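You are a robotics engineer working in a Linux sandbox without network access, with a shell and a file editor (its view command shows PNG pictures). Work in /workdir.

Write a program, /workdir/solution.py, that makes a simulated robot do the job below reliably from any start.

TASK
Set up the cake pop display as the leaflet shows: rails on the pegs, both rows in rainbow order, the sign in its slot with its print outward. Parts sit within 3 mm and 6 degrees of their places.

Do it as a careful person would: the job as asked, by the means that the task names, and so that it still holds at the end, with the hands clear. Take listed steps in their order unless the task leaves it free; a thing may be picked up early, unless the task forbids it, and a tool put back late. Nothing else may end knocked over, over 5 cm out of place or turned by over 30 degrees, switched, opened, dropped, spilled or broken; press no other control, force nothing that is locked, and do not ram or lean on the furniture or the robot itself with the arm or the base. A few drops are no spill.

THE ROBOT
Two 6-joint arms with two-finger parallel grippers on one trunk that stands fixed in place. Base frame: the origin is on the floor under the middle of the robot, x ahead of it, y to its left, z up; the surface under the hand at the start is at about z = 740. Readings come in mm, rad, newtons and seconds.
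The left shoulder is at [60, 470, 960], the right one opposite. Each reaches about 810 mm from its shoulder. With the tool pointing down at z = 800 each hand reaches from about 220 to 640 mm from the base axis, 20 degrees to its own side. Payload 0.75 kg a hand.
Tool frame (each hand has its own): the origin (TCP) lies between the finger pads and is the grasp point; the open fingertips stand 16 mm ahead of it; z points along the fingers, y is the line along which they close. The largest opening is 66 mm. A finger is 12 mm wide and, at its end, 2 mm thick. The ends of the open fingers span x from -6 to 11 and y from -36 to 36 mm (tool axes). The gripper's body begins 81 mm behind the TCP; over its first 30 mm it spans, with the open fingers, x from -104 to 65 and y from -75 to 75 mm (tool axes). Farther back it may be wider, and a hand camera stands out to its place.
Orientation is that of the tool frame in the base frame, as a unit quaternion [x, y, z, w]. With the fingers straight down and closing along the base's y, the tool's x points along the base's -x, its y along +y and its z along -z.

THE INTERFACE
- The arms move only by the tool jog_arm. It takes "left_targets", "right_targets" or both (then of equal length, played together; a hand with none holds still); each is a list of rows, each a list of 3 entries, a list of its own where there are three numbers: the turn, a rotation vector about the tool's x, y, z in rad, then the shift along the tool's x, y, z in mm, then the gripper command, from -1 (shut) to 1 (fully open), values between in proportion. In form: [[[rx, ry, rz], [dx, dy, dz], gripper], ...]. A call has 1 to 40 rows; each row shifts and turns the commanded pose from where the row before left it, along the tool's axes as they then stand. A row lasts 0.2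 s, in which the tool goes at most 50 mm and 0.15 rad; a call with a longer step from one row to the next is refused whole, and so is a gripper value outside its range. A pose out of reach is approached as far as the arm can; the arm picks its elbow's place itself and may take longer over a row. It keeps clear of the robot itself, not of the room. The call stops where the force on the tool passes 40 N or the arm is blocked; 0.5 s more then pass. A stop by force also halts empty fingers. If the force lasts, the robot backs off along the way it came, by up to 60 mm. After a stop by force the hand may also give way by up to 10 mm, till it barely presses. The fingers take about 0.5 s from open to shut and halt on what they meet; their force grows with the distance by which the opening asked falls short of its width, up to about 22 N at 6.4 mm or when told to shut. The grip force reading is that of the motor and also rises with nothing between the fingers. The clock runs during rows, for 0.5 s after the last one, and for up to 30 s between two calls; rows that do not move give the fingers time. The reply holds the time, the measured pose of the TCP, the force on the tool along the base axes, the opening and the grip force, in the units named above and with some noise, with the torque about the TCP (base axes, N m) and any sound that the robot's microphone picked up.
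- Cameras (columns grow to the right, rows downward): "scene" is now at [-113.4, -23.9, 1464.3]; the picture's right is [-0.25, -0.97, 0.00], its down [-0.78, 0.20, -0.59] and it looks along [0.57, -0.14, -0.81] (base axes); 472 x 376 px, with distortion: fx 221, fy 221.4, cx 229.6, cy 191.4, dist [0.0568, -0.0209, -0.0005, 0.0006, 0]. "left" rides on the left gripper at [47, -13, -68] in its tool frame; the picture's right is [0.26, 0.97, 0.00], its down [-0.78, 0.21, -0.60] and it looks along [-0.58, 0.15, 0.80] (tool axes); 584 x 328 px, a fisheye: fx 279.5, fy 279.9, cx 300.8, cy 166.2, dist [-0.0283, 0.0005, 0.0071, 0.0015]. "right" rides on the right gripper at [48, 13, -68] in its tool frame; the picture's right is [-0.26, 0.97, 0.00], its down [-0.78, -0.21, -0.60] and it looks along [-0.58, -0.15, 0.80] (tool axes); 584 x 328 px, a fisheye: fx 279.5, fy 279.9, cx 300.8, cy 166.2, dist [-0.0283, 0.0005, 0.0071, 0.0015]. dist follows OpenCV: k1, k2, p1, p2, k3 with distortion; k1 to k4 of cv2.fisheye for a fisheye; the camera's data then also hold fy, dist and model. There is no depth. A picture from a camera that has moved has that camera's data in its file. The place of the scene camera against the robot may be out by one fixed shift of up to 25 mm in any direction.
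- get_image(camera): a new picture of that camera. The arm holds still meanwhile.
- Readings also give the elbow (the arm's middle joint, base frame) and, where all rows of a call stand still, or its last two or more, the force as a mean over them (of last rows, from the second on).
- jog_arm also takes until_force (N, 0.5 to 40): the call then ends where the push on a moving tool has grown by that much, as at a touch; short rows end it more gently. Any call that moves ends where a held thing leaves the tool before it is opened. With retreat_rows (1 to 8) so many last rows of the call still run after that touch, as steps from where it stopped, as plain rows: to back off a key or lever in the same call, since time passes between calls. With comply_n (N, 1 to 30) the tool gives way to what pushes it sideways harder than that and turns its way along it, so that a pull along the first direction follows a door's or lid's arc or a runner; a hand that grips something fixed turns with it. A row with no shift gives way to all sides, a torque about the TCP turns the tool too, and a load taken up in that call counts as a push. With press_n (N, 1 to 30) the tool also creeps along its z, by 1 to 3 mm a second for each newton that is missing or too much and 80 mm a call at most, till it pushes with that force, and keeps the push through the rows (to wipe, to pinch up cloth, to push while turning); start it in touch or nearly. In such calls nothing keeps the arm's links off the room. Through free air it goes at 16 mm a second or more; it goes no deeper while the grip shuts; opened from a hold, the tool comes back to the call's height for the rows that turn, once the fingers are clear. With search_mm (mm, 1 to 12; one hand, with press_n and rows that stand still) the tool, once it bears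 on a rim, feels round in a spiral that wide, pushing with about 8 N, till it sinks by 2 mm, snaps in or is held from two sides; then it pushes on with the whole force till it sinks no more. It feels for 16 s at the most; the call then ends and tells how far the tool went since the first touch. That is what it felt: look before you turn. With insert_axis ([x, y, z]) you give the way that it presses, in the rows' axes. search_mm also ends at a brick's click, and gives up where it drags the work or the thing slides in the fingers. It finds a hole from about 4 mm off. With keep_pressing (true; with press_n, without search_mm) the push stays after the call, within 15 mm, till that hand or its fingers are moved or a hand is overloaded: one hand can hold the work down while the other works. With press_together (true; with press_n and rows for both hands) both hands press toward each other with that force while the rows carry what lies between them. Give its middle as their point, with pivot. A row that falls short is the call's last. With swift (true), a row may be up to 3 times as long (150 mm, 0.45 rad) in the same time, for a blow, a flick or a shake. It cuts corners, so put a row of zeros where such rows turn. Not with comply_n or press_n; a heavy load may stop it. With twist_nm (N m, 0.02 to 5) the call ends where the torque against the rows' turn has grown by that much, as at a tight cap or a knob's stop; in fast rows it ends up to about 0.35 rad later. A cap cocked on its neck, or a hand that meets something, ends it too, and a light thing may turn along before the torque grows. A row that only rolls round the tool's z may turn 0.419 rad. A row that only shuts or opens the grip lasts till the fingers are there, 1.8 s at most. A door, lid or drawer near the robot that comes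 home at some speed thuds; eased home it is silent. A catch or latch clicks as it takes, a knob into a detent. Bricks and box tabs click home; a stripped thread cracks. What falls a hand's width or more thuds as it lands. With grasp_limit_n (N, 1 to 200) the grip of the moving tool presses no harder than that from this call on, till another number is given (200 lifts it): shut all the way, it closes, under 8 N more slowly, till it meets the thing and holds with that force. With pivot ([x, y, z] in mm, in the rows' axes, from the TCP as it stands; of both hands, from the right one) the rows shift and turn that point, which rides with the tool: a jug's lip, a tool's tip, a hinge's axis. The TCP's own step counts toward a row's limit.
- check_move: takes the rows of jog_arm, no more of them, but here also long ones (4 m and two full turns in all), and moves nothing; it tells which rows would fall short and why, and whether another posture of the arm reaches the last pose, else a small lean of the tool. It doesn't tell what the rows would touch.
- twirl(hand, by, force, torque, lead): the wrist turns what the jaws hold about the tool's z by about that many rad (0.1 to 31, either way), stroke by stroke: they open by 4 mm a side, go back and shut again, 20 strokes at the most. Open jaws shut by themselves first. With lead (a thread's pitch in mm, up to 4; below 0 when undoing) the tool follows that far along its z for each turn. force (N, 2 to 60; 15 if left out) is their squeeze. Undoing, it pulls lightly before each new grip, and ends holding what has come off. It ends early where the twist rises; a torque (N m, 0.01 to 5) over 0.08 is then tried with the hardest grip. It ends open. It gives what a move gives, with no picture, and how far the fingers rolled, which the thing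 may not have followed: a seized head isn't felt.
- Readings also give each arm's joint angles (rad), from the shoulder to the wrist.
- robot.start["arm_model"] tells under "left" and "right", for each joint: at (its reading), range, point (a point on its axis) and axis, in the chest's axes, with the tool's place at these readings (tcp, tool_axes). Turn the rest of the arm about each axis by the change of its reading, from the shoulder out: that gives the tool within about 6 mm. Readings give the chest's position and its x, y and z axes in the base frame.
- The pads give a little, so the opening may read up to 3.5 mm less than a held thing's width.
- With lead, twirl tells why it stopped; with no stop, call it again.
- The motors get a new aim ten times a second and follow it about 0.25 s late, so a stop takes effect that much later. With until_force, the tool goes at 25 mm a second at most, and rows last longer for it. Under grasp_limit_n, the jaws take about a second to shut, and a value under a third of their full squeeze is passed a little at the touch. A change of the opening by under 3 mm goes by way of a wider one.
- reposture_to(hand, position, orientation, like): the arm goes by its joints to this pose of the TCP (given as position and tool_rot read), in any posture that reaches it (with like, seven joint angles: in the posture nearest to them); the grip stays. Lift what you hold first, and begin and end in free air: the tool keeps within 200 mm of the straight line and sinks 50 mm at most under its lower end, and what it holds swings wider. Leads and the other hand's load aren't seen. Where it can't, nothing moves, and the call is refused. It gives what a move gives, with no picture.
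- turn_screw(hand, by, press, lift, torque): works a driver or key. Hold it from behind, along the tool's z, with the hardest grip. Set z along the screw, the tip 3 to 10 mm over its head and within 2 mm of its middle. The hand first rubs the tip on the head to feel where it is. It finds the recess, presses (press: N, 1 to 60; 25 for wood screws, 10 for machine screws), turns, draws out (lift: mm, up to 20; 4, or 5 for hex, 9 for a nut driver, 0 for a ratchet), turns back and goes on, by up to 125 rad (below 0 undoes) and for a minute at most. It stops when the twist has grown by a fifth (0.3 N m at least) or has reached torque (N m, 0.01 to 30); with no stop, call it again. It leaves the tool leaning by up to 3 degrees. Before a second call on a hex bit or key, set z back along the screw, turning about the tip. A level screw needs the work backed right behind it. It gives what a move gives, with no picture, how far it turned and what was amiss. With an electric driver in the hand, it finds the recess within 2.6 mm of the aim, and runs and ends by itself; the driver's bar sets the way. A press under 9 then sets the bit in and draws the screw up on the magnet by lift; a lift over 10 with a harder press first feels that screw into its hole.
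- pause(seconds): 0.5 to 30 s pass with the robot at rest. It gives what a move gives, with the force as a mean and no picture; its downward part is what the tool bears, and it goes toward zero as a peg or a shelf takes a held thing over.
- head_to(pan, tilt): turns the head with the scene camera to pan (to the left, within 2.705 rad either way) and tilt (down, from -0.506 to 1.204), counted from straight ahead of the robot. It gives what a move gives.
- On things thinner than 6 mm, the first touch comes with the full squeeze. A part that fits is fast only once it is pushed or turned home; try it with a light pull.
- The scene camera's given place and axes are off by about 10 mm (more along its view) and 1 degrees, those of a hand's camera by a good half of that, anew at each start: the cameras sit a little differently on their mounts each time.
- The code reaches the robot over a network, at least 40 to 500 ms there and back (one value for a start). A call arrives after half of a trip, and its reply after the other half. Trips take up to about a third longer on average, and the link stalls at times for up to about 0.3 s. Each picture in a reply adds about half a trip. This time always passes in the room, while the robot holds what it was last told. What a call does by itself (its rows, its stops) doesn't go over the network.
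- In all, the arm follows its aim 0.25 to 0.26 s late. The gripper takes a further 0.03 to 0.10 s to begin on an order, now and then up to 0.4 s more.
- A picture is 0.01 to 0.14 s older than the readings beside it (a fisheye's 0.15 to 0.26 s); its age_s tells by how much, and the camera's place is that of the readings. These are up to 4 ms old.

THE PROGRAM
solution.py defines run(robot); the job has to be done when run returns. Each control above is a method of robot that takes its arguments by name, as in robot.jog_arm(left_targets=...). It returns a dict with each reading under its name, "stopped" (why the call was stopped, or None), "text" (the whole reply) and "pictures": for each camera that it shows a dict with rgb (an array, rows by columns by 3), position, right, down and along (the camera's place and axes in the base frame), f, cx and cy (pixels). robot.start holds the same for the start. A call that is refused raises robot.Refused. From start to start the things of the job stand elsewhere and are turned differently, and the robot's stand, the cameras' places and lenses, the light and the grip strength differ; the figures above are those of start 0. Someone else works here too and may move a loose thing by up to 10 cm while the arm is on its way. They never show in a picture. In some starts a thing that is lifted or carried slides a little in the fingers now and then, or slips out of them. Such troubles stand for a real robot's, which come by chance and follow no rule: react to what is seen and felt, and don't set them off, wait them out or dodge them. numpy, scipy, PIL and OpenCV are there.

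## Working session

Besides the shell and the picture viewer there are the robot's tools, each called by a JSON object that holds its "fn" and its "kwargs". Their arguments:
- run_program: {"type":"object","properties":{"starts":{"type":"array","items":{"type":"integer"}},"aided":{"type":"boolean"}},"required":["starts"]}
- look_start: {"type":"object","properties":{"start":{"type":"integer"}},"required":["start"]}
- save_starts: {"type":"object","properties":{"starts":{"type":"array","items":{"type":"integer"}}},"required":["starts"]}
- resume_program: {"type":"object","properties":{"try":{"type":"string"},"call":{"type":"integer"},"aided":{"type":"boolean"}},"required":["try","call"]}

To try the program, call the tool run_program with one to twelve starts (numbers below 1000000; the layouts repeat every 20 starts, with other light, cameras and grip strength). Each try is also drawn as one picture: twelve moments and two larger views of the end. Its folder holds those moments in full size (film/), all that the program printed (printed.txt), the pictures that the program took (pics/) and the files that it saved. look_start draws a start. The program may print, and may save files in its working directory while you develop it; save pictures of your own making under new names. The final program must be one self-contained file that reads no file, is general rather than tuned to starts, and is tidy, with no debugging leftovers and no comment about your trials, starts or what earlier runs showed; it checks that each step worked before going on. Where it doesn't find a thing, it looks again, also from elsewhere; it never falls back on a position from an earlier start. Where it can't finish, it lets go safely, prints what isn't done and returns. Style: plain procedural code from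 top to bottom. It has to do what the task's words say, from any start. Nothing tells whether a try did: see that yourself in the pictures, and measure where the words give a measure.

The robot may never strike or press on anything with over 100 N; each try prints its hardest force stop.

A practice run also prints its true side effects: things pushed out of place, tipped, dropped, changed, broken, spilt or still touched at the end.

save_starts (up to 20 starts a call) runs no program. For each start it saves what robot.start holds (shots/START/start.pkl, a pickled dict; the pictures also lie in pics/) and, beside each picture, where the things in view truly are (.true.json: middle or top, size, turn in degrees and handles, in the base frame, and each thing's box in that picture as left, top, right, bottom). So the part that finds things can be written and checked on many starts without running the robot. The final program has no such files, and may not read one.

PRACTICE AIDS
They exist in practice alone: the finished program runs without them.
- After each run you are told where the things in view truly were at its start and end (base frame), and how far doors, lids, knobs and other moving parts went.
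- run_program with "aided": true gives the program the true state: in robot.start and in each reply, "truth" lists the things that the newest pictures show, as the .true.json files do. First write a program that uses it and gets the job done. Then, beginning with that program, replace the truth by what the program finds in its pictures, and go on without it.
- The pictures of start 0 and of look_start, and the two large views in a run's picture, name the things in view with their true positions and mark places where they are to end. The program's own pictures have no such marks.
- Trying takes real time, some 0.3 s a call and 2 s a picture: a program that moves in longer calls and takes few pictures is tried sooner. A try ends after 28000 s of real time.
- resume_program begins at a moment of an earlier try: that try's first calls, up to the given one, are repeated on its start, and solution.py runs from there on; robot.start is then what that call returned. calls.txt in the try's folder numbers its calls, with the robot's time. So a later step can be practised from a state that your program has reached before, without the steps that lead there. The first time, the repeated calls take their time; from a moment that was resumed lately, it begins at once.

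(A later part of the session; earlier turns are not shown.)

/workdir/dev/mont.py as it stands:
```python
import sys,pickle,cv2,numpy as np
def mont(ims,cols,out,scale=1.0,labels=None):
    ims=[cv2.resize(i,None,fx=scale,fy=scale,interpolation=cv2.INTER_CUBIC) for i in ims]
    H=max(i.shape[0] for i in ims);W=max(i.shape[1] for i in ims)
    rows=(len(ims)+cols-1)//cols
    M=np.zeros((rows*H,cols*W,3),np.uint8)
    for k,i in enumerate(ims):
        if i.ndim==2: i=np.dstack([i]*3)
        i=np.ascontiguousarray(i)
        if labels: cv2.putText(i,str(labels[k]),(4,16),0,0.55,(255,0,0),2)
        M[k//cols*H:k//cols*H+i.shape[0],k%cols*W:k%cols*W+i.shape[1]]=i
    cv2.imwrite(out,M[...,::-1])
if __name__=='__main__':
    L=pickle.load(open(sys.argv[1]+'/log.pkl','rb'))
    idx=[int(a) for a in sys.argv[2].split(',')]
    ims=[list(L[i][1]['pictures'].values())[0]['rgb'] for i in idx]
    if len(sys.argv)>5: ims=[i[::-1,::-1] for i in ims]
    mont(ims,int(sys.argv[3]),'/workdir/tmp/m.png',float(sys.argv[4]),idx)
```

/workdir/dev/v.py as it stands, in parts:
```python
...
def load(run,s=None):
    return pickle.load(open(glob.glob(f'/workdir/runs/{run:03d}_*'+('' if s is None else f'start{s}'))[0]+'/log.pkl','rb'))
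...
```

View /workdir/runs/017_start101/film.png

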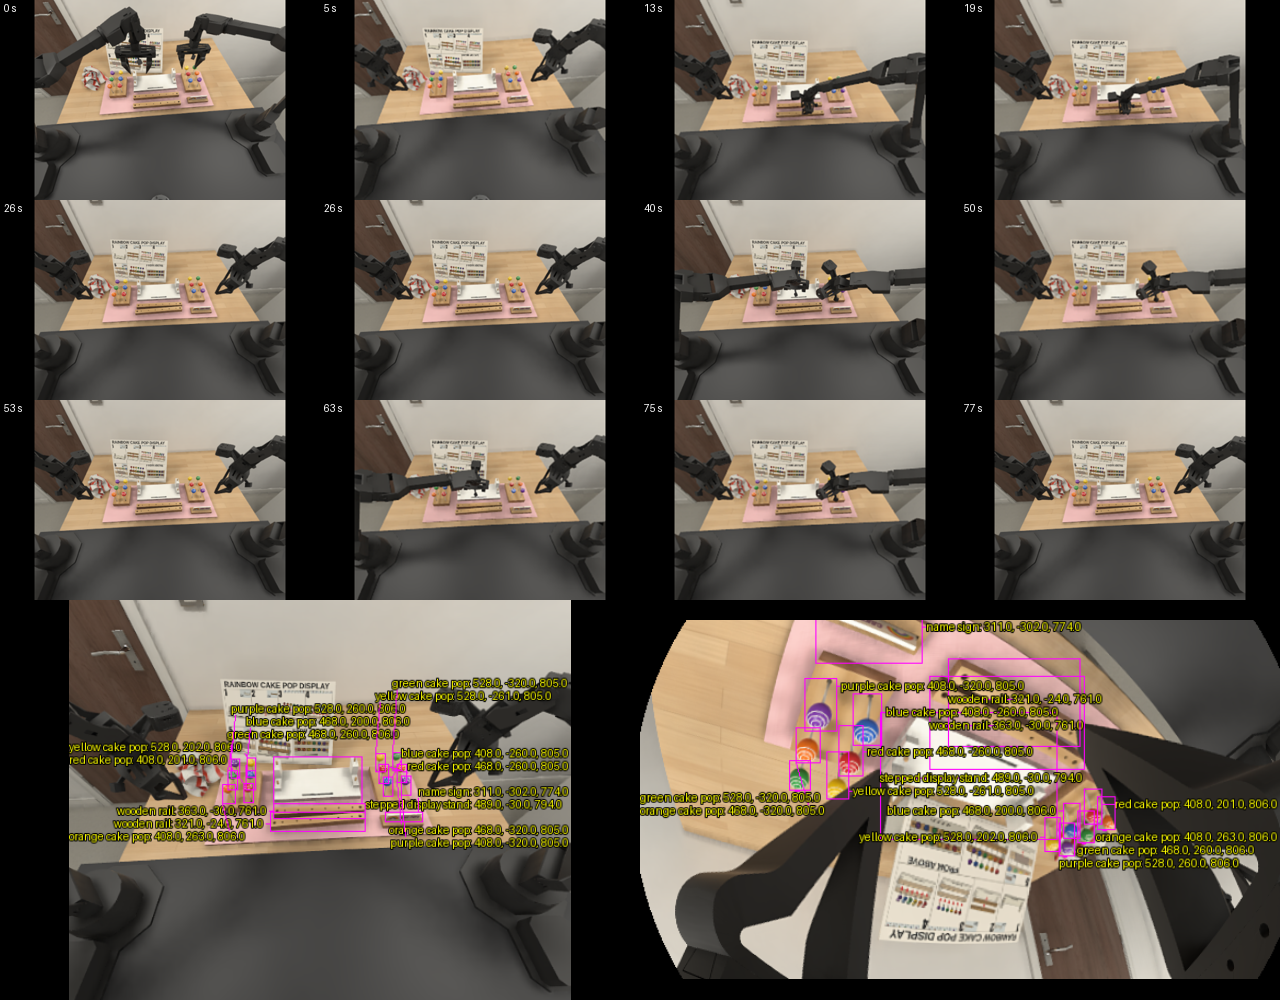

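View /workdir/runs/017_start104/film.png

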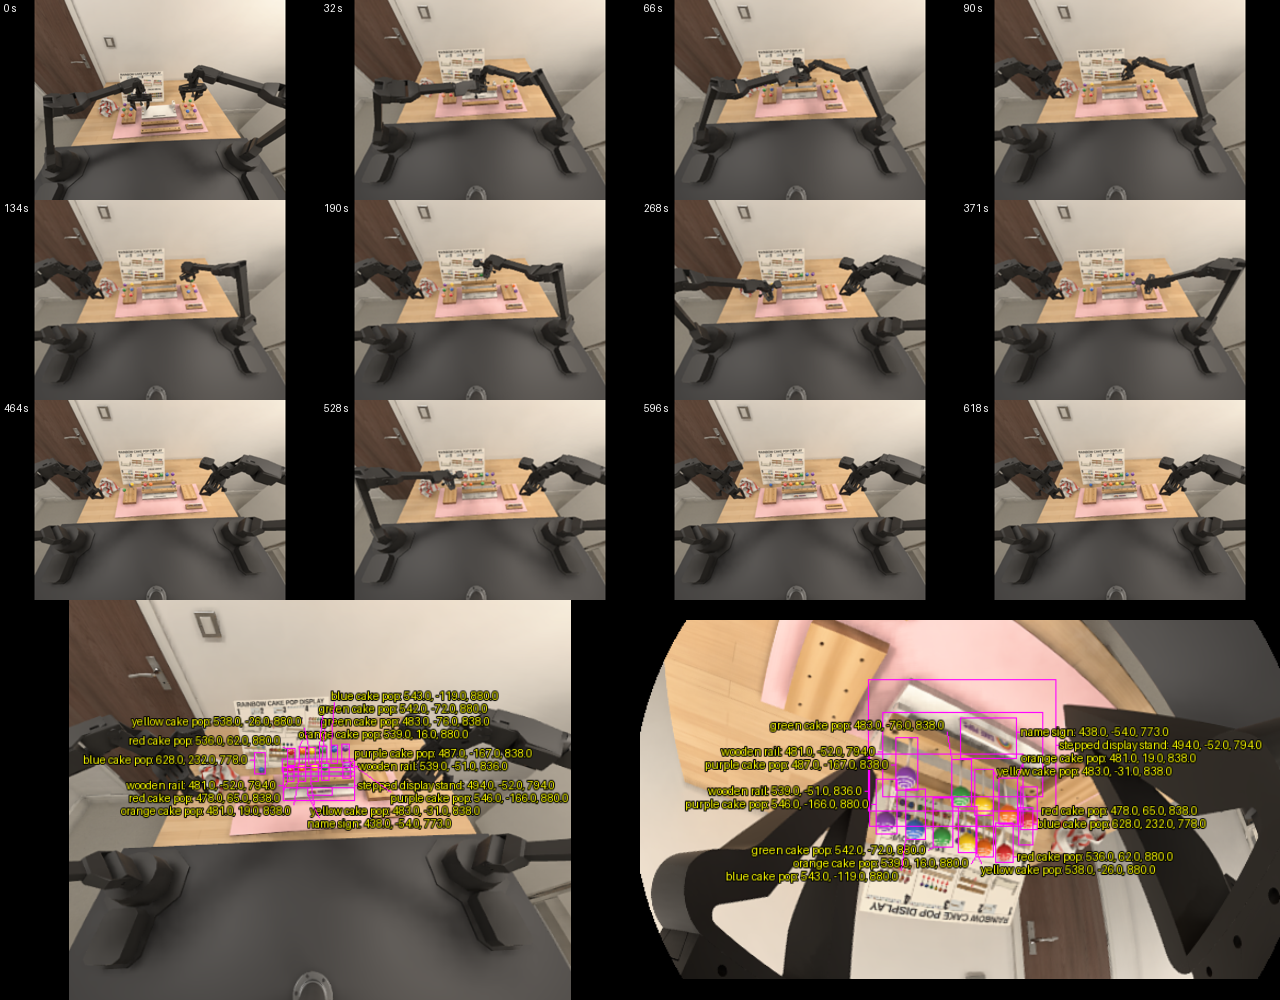

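```bash
cd /workdir/runs; cat 017_start101/calls.txt | cut -c1-170; ls 017_start101/pics | grep png | tr '\n' ' '; grep -n -B4 -A3 "left the tool" 017_start104/calls.txt 017_start100/calls.txt| cut -c1-220; cat /workdir/dev/v.py
```

```text
1 2.9 s jog_arm
2 5.5 s jog_arm
3 6.6 s head_to
4 6.7 s get_image
5 6.8 s get_image
6 6.9 s get_image
7 13.2 s jog_arm
8 13.3 s get_image
9 14.8 s jog_arm
10 16.0 s jog_arm
11 16.0 s get_image
12 17.5 s jog_arm
13 18.9 s jog_arm
14 21.0 s jog_arm
15 22.6 s jog_arm
16 25.4 s jog_arm
17 25.5 s get_image
18 25.9 s get_image
19 26.1 s get_image
20 26.4 s get_image
21 26.7 s get_image
22 26.9 s get_image
23 37.7 s jog_arm
24 39.9 s jog_arm
25 40.0 s get_image
26 40.2 s get_image
27 40.5 s get_image
28 50.2 s jog_arm
29 52.4 s jog_arm
30 52.5 s get_image
31 52.9 s get_image
32 53.2 s get_image
33 53.4 s get_image
34 53.6 s get_image
35 53.8 s get_image
36 63.1 s jog_arm
37 65.3 s jog_arm
38 65.4 s get_image
39 65.6 s get_image
40 65.9 s get_image
41 74.7 s jog_arm
42 76.9 s jog_arm
000_left.png 000_right.png 000_scene.png 005_scene.png 006_left.png 007_right.png 010_right.png 013_right.png 021_scene.png 022_left.png 023_right.png 024_scene.png 025_left.png 026_right.png 030_scene.png 031_left.png 032_right.png 036_scene.png 037_left.png 038_right.png 039_scene.png 040_left.png 041_right.png 045_scene.png 046_left.png 047_right.png import sys,pickle,json,os,time,glob,copy
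os.environ['OPENBLAS_NUM_THREADS']='1'
for f in sorted(glob.glob('/workdir/src/*.py')): exec(compile(open(f).read(),f,'exec'))
from mont import mont
np.set_printoptions(precision=2,suppress=True,linewidth=200)
def load(run,s=None):
    return pickle.load(open(glob.glob(f'/workdir/runs/{run:03d}_*'+('' if s is None else f'start{s}'))[0]+'/log.pkl','rb'))
def pic_of(e): return list(e[1]['pictures'].values())[0]
def shot(s): return pickle.load(open(f'/workdir/shots/{s}/start.pkl','rb'))
def rpose(r,h):
    T=pose(r[h+'_position']);T[:3,:3]=Rotation.from_quat(r[h+'_tool_rot']).as_matrix();return T
def reset():
    FRAMES.clear();ARMS.clear();STATE.clear();STATE['cov']=np.zeros((0,0))
def overlay(pic,s=2,shown=None,flip=True):
    im=cv2.resize(pic['rgb'],None,fx=s,fy=s,interpolation=cv2.INTER_CUBIC)
    uv,h=(shown or STATE['shown'])[:2]
    for u,k in zip(uv,h): cv2.circle(im,tuple(np.round(((u+.5)*s-.5)*16).astype(int).tolist()),16,(0,255,0) if k else (255,0,0),-1,cv2.LINE_8,4)
    return np.ascontiguousarray(im[::-1,::-1]) if flip and pic['model']=='fisheye' else im
def dim_terms(cam,names,Dd,keys,rebuild,prior):
    """normal equations for dimensions after marginalising the state"""
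    from scipy.spatial import cKDTree
    _,hits,e,J,change,moved=STATE['shown']
    view=where(cam)
    P0=contours(solids(names,view))[0]
    correct(-change); Pb=contours(solids(names,where(cam)))[0]; correct(change)
    idx=cKDTree(Pb).query(e['P'])[1]
    G=[]
    for k in keys:
        Dd[k]+=1e-4;rebuild();P1=contours(solids(names,view))[0];Dd[k]-=1e-4
        G.append(np.einsum('ni,nij,nj->n',e['normal'],e['flow'],(P1-P0)[idx]*1e4))
    rebuild()
    G=np.array(G).T;H=np.einsum('ni,nik->nk',e['normal'],J);w=e['weight']
    y=e['found']+H@(moved-change)
    C=np.linalg.solve(np.eye(len(prior))+prior@(H.T*w)@H,prior)
    B=(G.T*w)@H
    return (G.T*w)@G-B@C@B.T,(G.T*w)@y-B@C@((H.T*w)@y)
def calib0(p,h,Tr,gap=66):
    reset()
    set_frame(h,None,Tr,np.zeros(6))
    set_frame(h+' cam',h,inv(Tr)@camera_pose(p),[.012,.012,.012,4,4,9])
    set_frame(h+' tips',h,np.eye(4),np.zeros(6),fingers(gap,FINGER_END))
    set_frame(h+' fingers',h,np.eye(4),np.zeros(6),fingers(gap,[(-20,-20,21,0,21)]+FINGER_HULL[1:]))
    align(p,h+' cam',[h+' tips'],[h+' fingers'])
    return FRAMES[h+' cam']['local']
def truth0(s): return json.load(open(f'/workdir/shots/{s%20}/pics/000_scene.true.json'))['things']
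def layout_T(s):
    A=np.array([x['centre'][:2] for x in truth0(1)]);B=np.array([x['centre'][:2] for x in truth0(s)])
    k=[0,1,2,9,10,11,12,13,14,15];A=A[k];B=B[k]
    a=A-A.mean(0);b=B-B.mean(0);th=np.arctan2((a[:,0]*b[:,1]-a[:,1]*b[:,0]).sum(),(a*b).sum())
    return pose([*B.mean(0),0],[0,0,th])@pose([*-A.mean(0),0])
```

```bash
cd /workdir/dev; cat mont.py; ls ../runs/017_start104/pics | grep scene.png | tr '\n' ' '; echo; ls ../runs/017_start100/pics | grep scene.png | tr '\n' ' '; cat ../runs/017_start101/pics/031_left.json; python - <<'E'
import cv2,numpy as np
d='/workdir/runs/017_start101/pics/'
ims=[cv2.resize(cv2.imread(d+f)[::-1,::-1],None,fx=1.3,fy=1.3) for f in ('025_left.png','026_right.png','031_left.png','032_right.png')]
cv2.imwrite('/workdir/tmp/m.png',np.vstack([np.hstack(ims[:2]),np.hstack(ims[2:])]))
E
```

```text
import sys,pickle,cv2,numpy as np
def mont(ims,cols,out,scale=1.0,labels=None):
    ims=[cv2.resize(i,None,fx=scale,fy=scale,interpolation=cv2.INTER_CUBIC) for i in ims]
    H=max(i.shape[0] for i in ims);W=max(i.shape[1] for i in ims)
    rows=(len(ims)+cols-1)//cols
    M=np.zeros((rows*H,cols*W,3),np.uint8)
    for k,i in enumerate(ims):
        if i.ndim==2: i=np.dstack([i]*3)
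        i=np.ascontiguousarray(i)
        if labels: cv2.putText(i,str(labels[k]),(4,16),0,0.55,(255,0,0),2)
        M[k//cols*H:k//cols*H+i.shape[0],k%cols*W:k%cols*W+i.shape[1]]=i
    cv2.imwrite(out,M[...,::-1])
if __name__=='__main__':
    L=pickle.load(open(sys.argv[1]+'/log.pkl','rb'))
    idx=[int(a) for a in sys.argv[2].split(',')]
    ims=[list(L[i][1]['pictures'].values())[0]['rgb'] for i in idx]
    if len(sys.argv)>5: ims=[i[::-1,::-1] for i in ims]
    mont(ims,int(sys.argv[3]),'/workdir/tmp/m.png',float(sys.argv[4]),idx)
000_scene.png 005_scene.png 383_scene.png 386_scene.png 391_scene.png 479_scene.png 482_scene.png 487_scene.png 
000_scene.png 005_scene.png 052_scene.png 055_scene.png 506_scene.png {"position": [292.0, -11.5, 955.8], "right": [-0.0243, 0.987, -0.1585], "down": [0.4206, 0.154, 0.8941], "along": [0.9069, -0.045, -0.4189], "f": 279.5, "cx": 300.8, "cy": 166.2, "fy": 279.9, "dist": [-0.0283, 0.0005, 0.0071, 0.0015], "model": "fisheye", "age_s": 0.191}
```

View /workdir/tmp/m.png

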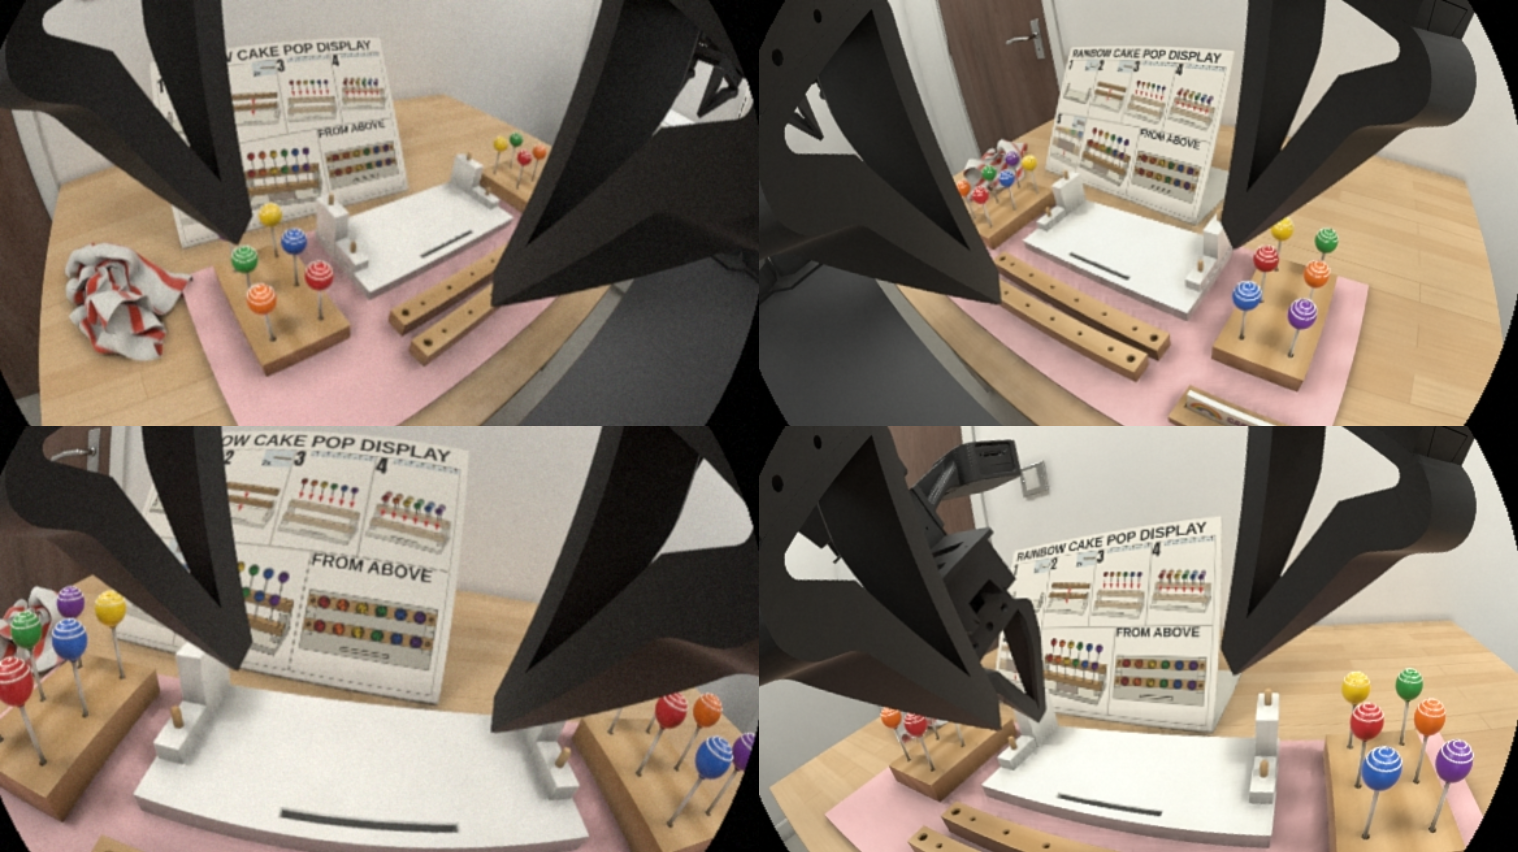

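```bash
cd /workdir/dev; ls ../runs/017_start104/pics | grep png | sed -n '/^3[6-9]/p' | tr '\n' ' '; python - <<'E'
import cv2,numpy as np,glob
d='/workdir/runs/017_start104/pics/'
fs=sorted(f for f in glob.glob(d+'3[7-9]*_left.png'))
print(fs)
ims=[cv2.resize(cv2.imread(f)[::-1,::-1],None,fx=1.3,fy=1.3) for f in (fs[-4],fs[-3],fs[-1],d+'488_left.png')]
cv2.imwrite('/workdir/tmp/m.png',np.vstack([np.hstack(ims[:2]),np.hstack(ims[2:])]))
E
awk '$3=="get_image"{n++} {print $0, n}' ../runs/017_start104/calls.txt | sed -n '335,365p' | tr '\n' ';'
```

```text
360_right.png 363_right.png 366_right.png 369_right.png 372_left.png 375_left.png 383_scene.png 384_left.png 385_right.png 386_scene.png 387_left.png 388_right.png 391_scene.png 392_left.png 393_right.png 397_left.png ['/workdir/runs/017_start104/pics/372_left.png', '/workdir/runs/017_start104/pics/375_left.png', '/workdir/runs/017_start104/pics/384_left.png', '/workdir/runs/017_start104/pics/387_left.png', '/workdir/runs/017_start104/pics/392_left.png', '/workdir/runs/017_start104/pics/397_left.png']
335 454.2 s jog_arm ;336 455.5 s jog_arm ;337 456.9 s jog_arm ;338 459.3 s jog_arm ;339 462.1 s jog_arm ;340 462.3 s get_image ;341 462.9 s get_image ;342 463.3 s get_image ;343 463.9 s get_image ;344 464.3 s get_image ;345 464.8 s get_image ;346 470.3 s jog_arm ;347 473.3 s jog_arm ;348 473.5 s get_image ;349 473.9 s get_image ;350 474.5 s get_image ;351 480.9 s jog_arm ;352 483.9 s jog_arm ;353 488.3 s jog_arm ;354 488.6 s get_image ;355 490.6 s jog_arm ;356 492.1 s jog_arm ;357 492.3 s get_image ;358 495.3 s jog_arm ;359 496.7 s jog_arm ;360 498.0 s jog_arm ;361 499.3 s jog_arm ;362 503.2 s jog_arm ;363 503.4 s get_image ;364 505.7 s jog_arm ;365 505.9 s get_image ;
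```

View /workdir/tmp/m.png

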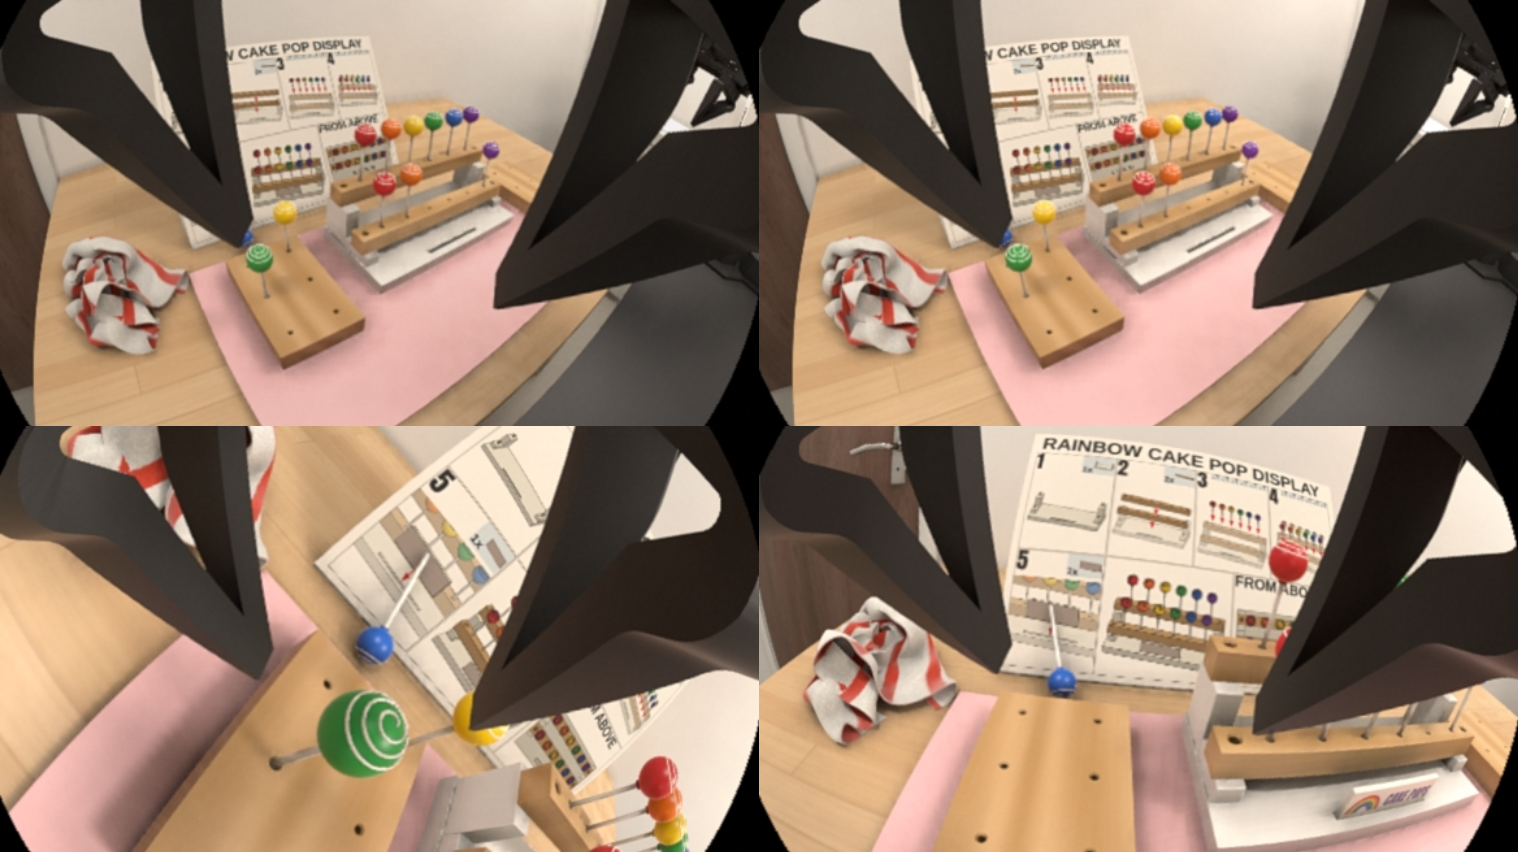

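```bash
cd /workdir/dev; cat drop.py; echo ------; cat r5.py; echo -----; ls; python - <<'E'
import json
print(json.load(open('/workdir/shots/1/pics/000_scene.true.json'))['things'][3])
E
```

```text
# practice only: opens the fingers for a moment in a chosen call of a carry
class _Dropper:
    def __init__(s, robot, choose):
        s._r = robot; s.start = robot.start; s.Refused = robot.Refused; s.choose = choose; s.cur = None; s.n = 0
        s.rng = np.random.default_rng(int(abs(sum(robot.start["left_position"])) * 10 + robot.start["pictures"]["scene"]["rgb"].sum()))
    def __getattr__(s, k): return getattr(s._r, k)
    def jog_arm(s, **kw):
        hand = "left" if "left_targets" in kw else "right"; key = hand + "_targets"; rows = kw[key]
        if not (held_by("left") + held_by("right")): s.cur = None
        if held_by(hand):
            name = held_by(hand)[0]
            if s.cur is None: s.n += 1; s.cur = [0, s.choose(s.n, name, s.rng)]
            before, s.cur[0] = s.cur[0], s.cur[0] + len(rows)
            if s.cur[1] is not None and before <= s.cur[1] < s.cur[0]:
                rows = rows[:min(s.cur[1] - before + 1, 36)]
                T = links(hand, ARMS[hand]["aim"])[5]
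                for r, d, g in rows: T = T @ pose(d, r)
                w = (HANDLING[kind_of(name)]["width"] + 6) / 33 - 1
                rep = s._r.jog_arm(**{key: rows + [[[0, 0, 0], [0, 0, 0], w]] * 2})
                take_readings(rep); print("drop", name, "row", s.cur[1], where(name)[:3, 3].round()); note("drop", name, where(name))
                q = ARMS[hand]["q"]; st = inv(T) @ links(hand, q + lead_for(hand, q, np.zeros(6)))[5]
                rep = s._r.jog_arm(**{key: [[turn_of(st).tolist(), st[:3, 3].tolist(), -1]] + [[[0, 0, 0], [0, 0, 0], -1]] * 4})
                return dict(rep, stopped="practice drop")
        return s._r.jog_arm(**kw)
------
def dev_run(robot):
    phase = {"drop": False}
    def choose(n, name, rng): return int(rng.integers(0, 3)) if phase["drop"] else None
    robot = _Dropper(robot, choose)
    new_model(robot.start); first_survey(robot)
    m = int(robot.rng.integers(4))
    if m < 3:
        name = ("sign", "rail 2", "pop blue 1")[m]
        pick(robot, name, *plan_grip(name, where(name), np.inf))
        survey(robot)
        let_go(robot)
        print("let go of", name, FRAMES[name]["parent"], where(name)[:3, 3].round(), LOST, _C["t"])
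        survey(robot)
    phase["drop"] = True
    for k in range(5):
        if "sign" in LOST: break
        try:
            pick(robot, "sign", *plan_grip("sign", where("stand") @ pose(SIGN_SEAT), np.inf))
            print("no drop"); break
        except RuntimeError as e:
            if "practice" not in str(e): print(e)
            back_off(robot)
            survey(robot)
            print("  ->", LOST, FRAMES["sign"]["local"][:3, 3].round())
_C["limit"] = 190
-----
a.py
all.py
build.py
devlog.py
drop.py
e.py
e1.py
e9.py
ed.py
fake.py
geo.py
kin.py
lg.py
mont.py
q.py
q2.py
r1.py
r2.py
r3.py
r4.py
r5.py
sc.py
sc2.py
t_b2.py
t_b3.py
t_ball.py
t_dims.py
t_drv.py
t_err.py
t_fall.py
t_fall2.py
t_find.py
t_fing.py
t_fit.py
t_fit2.py
t_fit3.py
t_fr.py
t_lean.py
t_q.py
t_reg.py
t_sg.py
t_sort.py
t_survey.py
t_tip.py
t_tips.py
unused.py
v.py
x1.py
x2.py
x3.py
xlib.py
{'name': 'red cake pop', 'centre': [408.0, 201.0, 806.0], 'size': [30.0, 28.0, 103.0], 'yaw': -90.0, 'tilt': 2, 'foot_top_z': [754.0, 858.0], 'box': [163, 187, 172, 205]}
```

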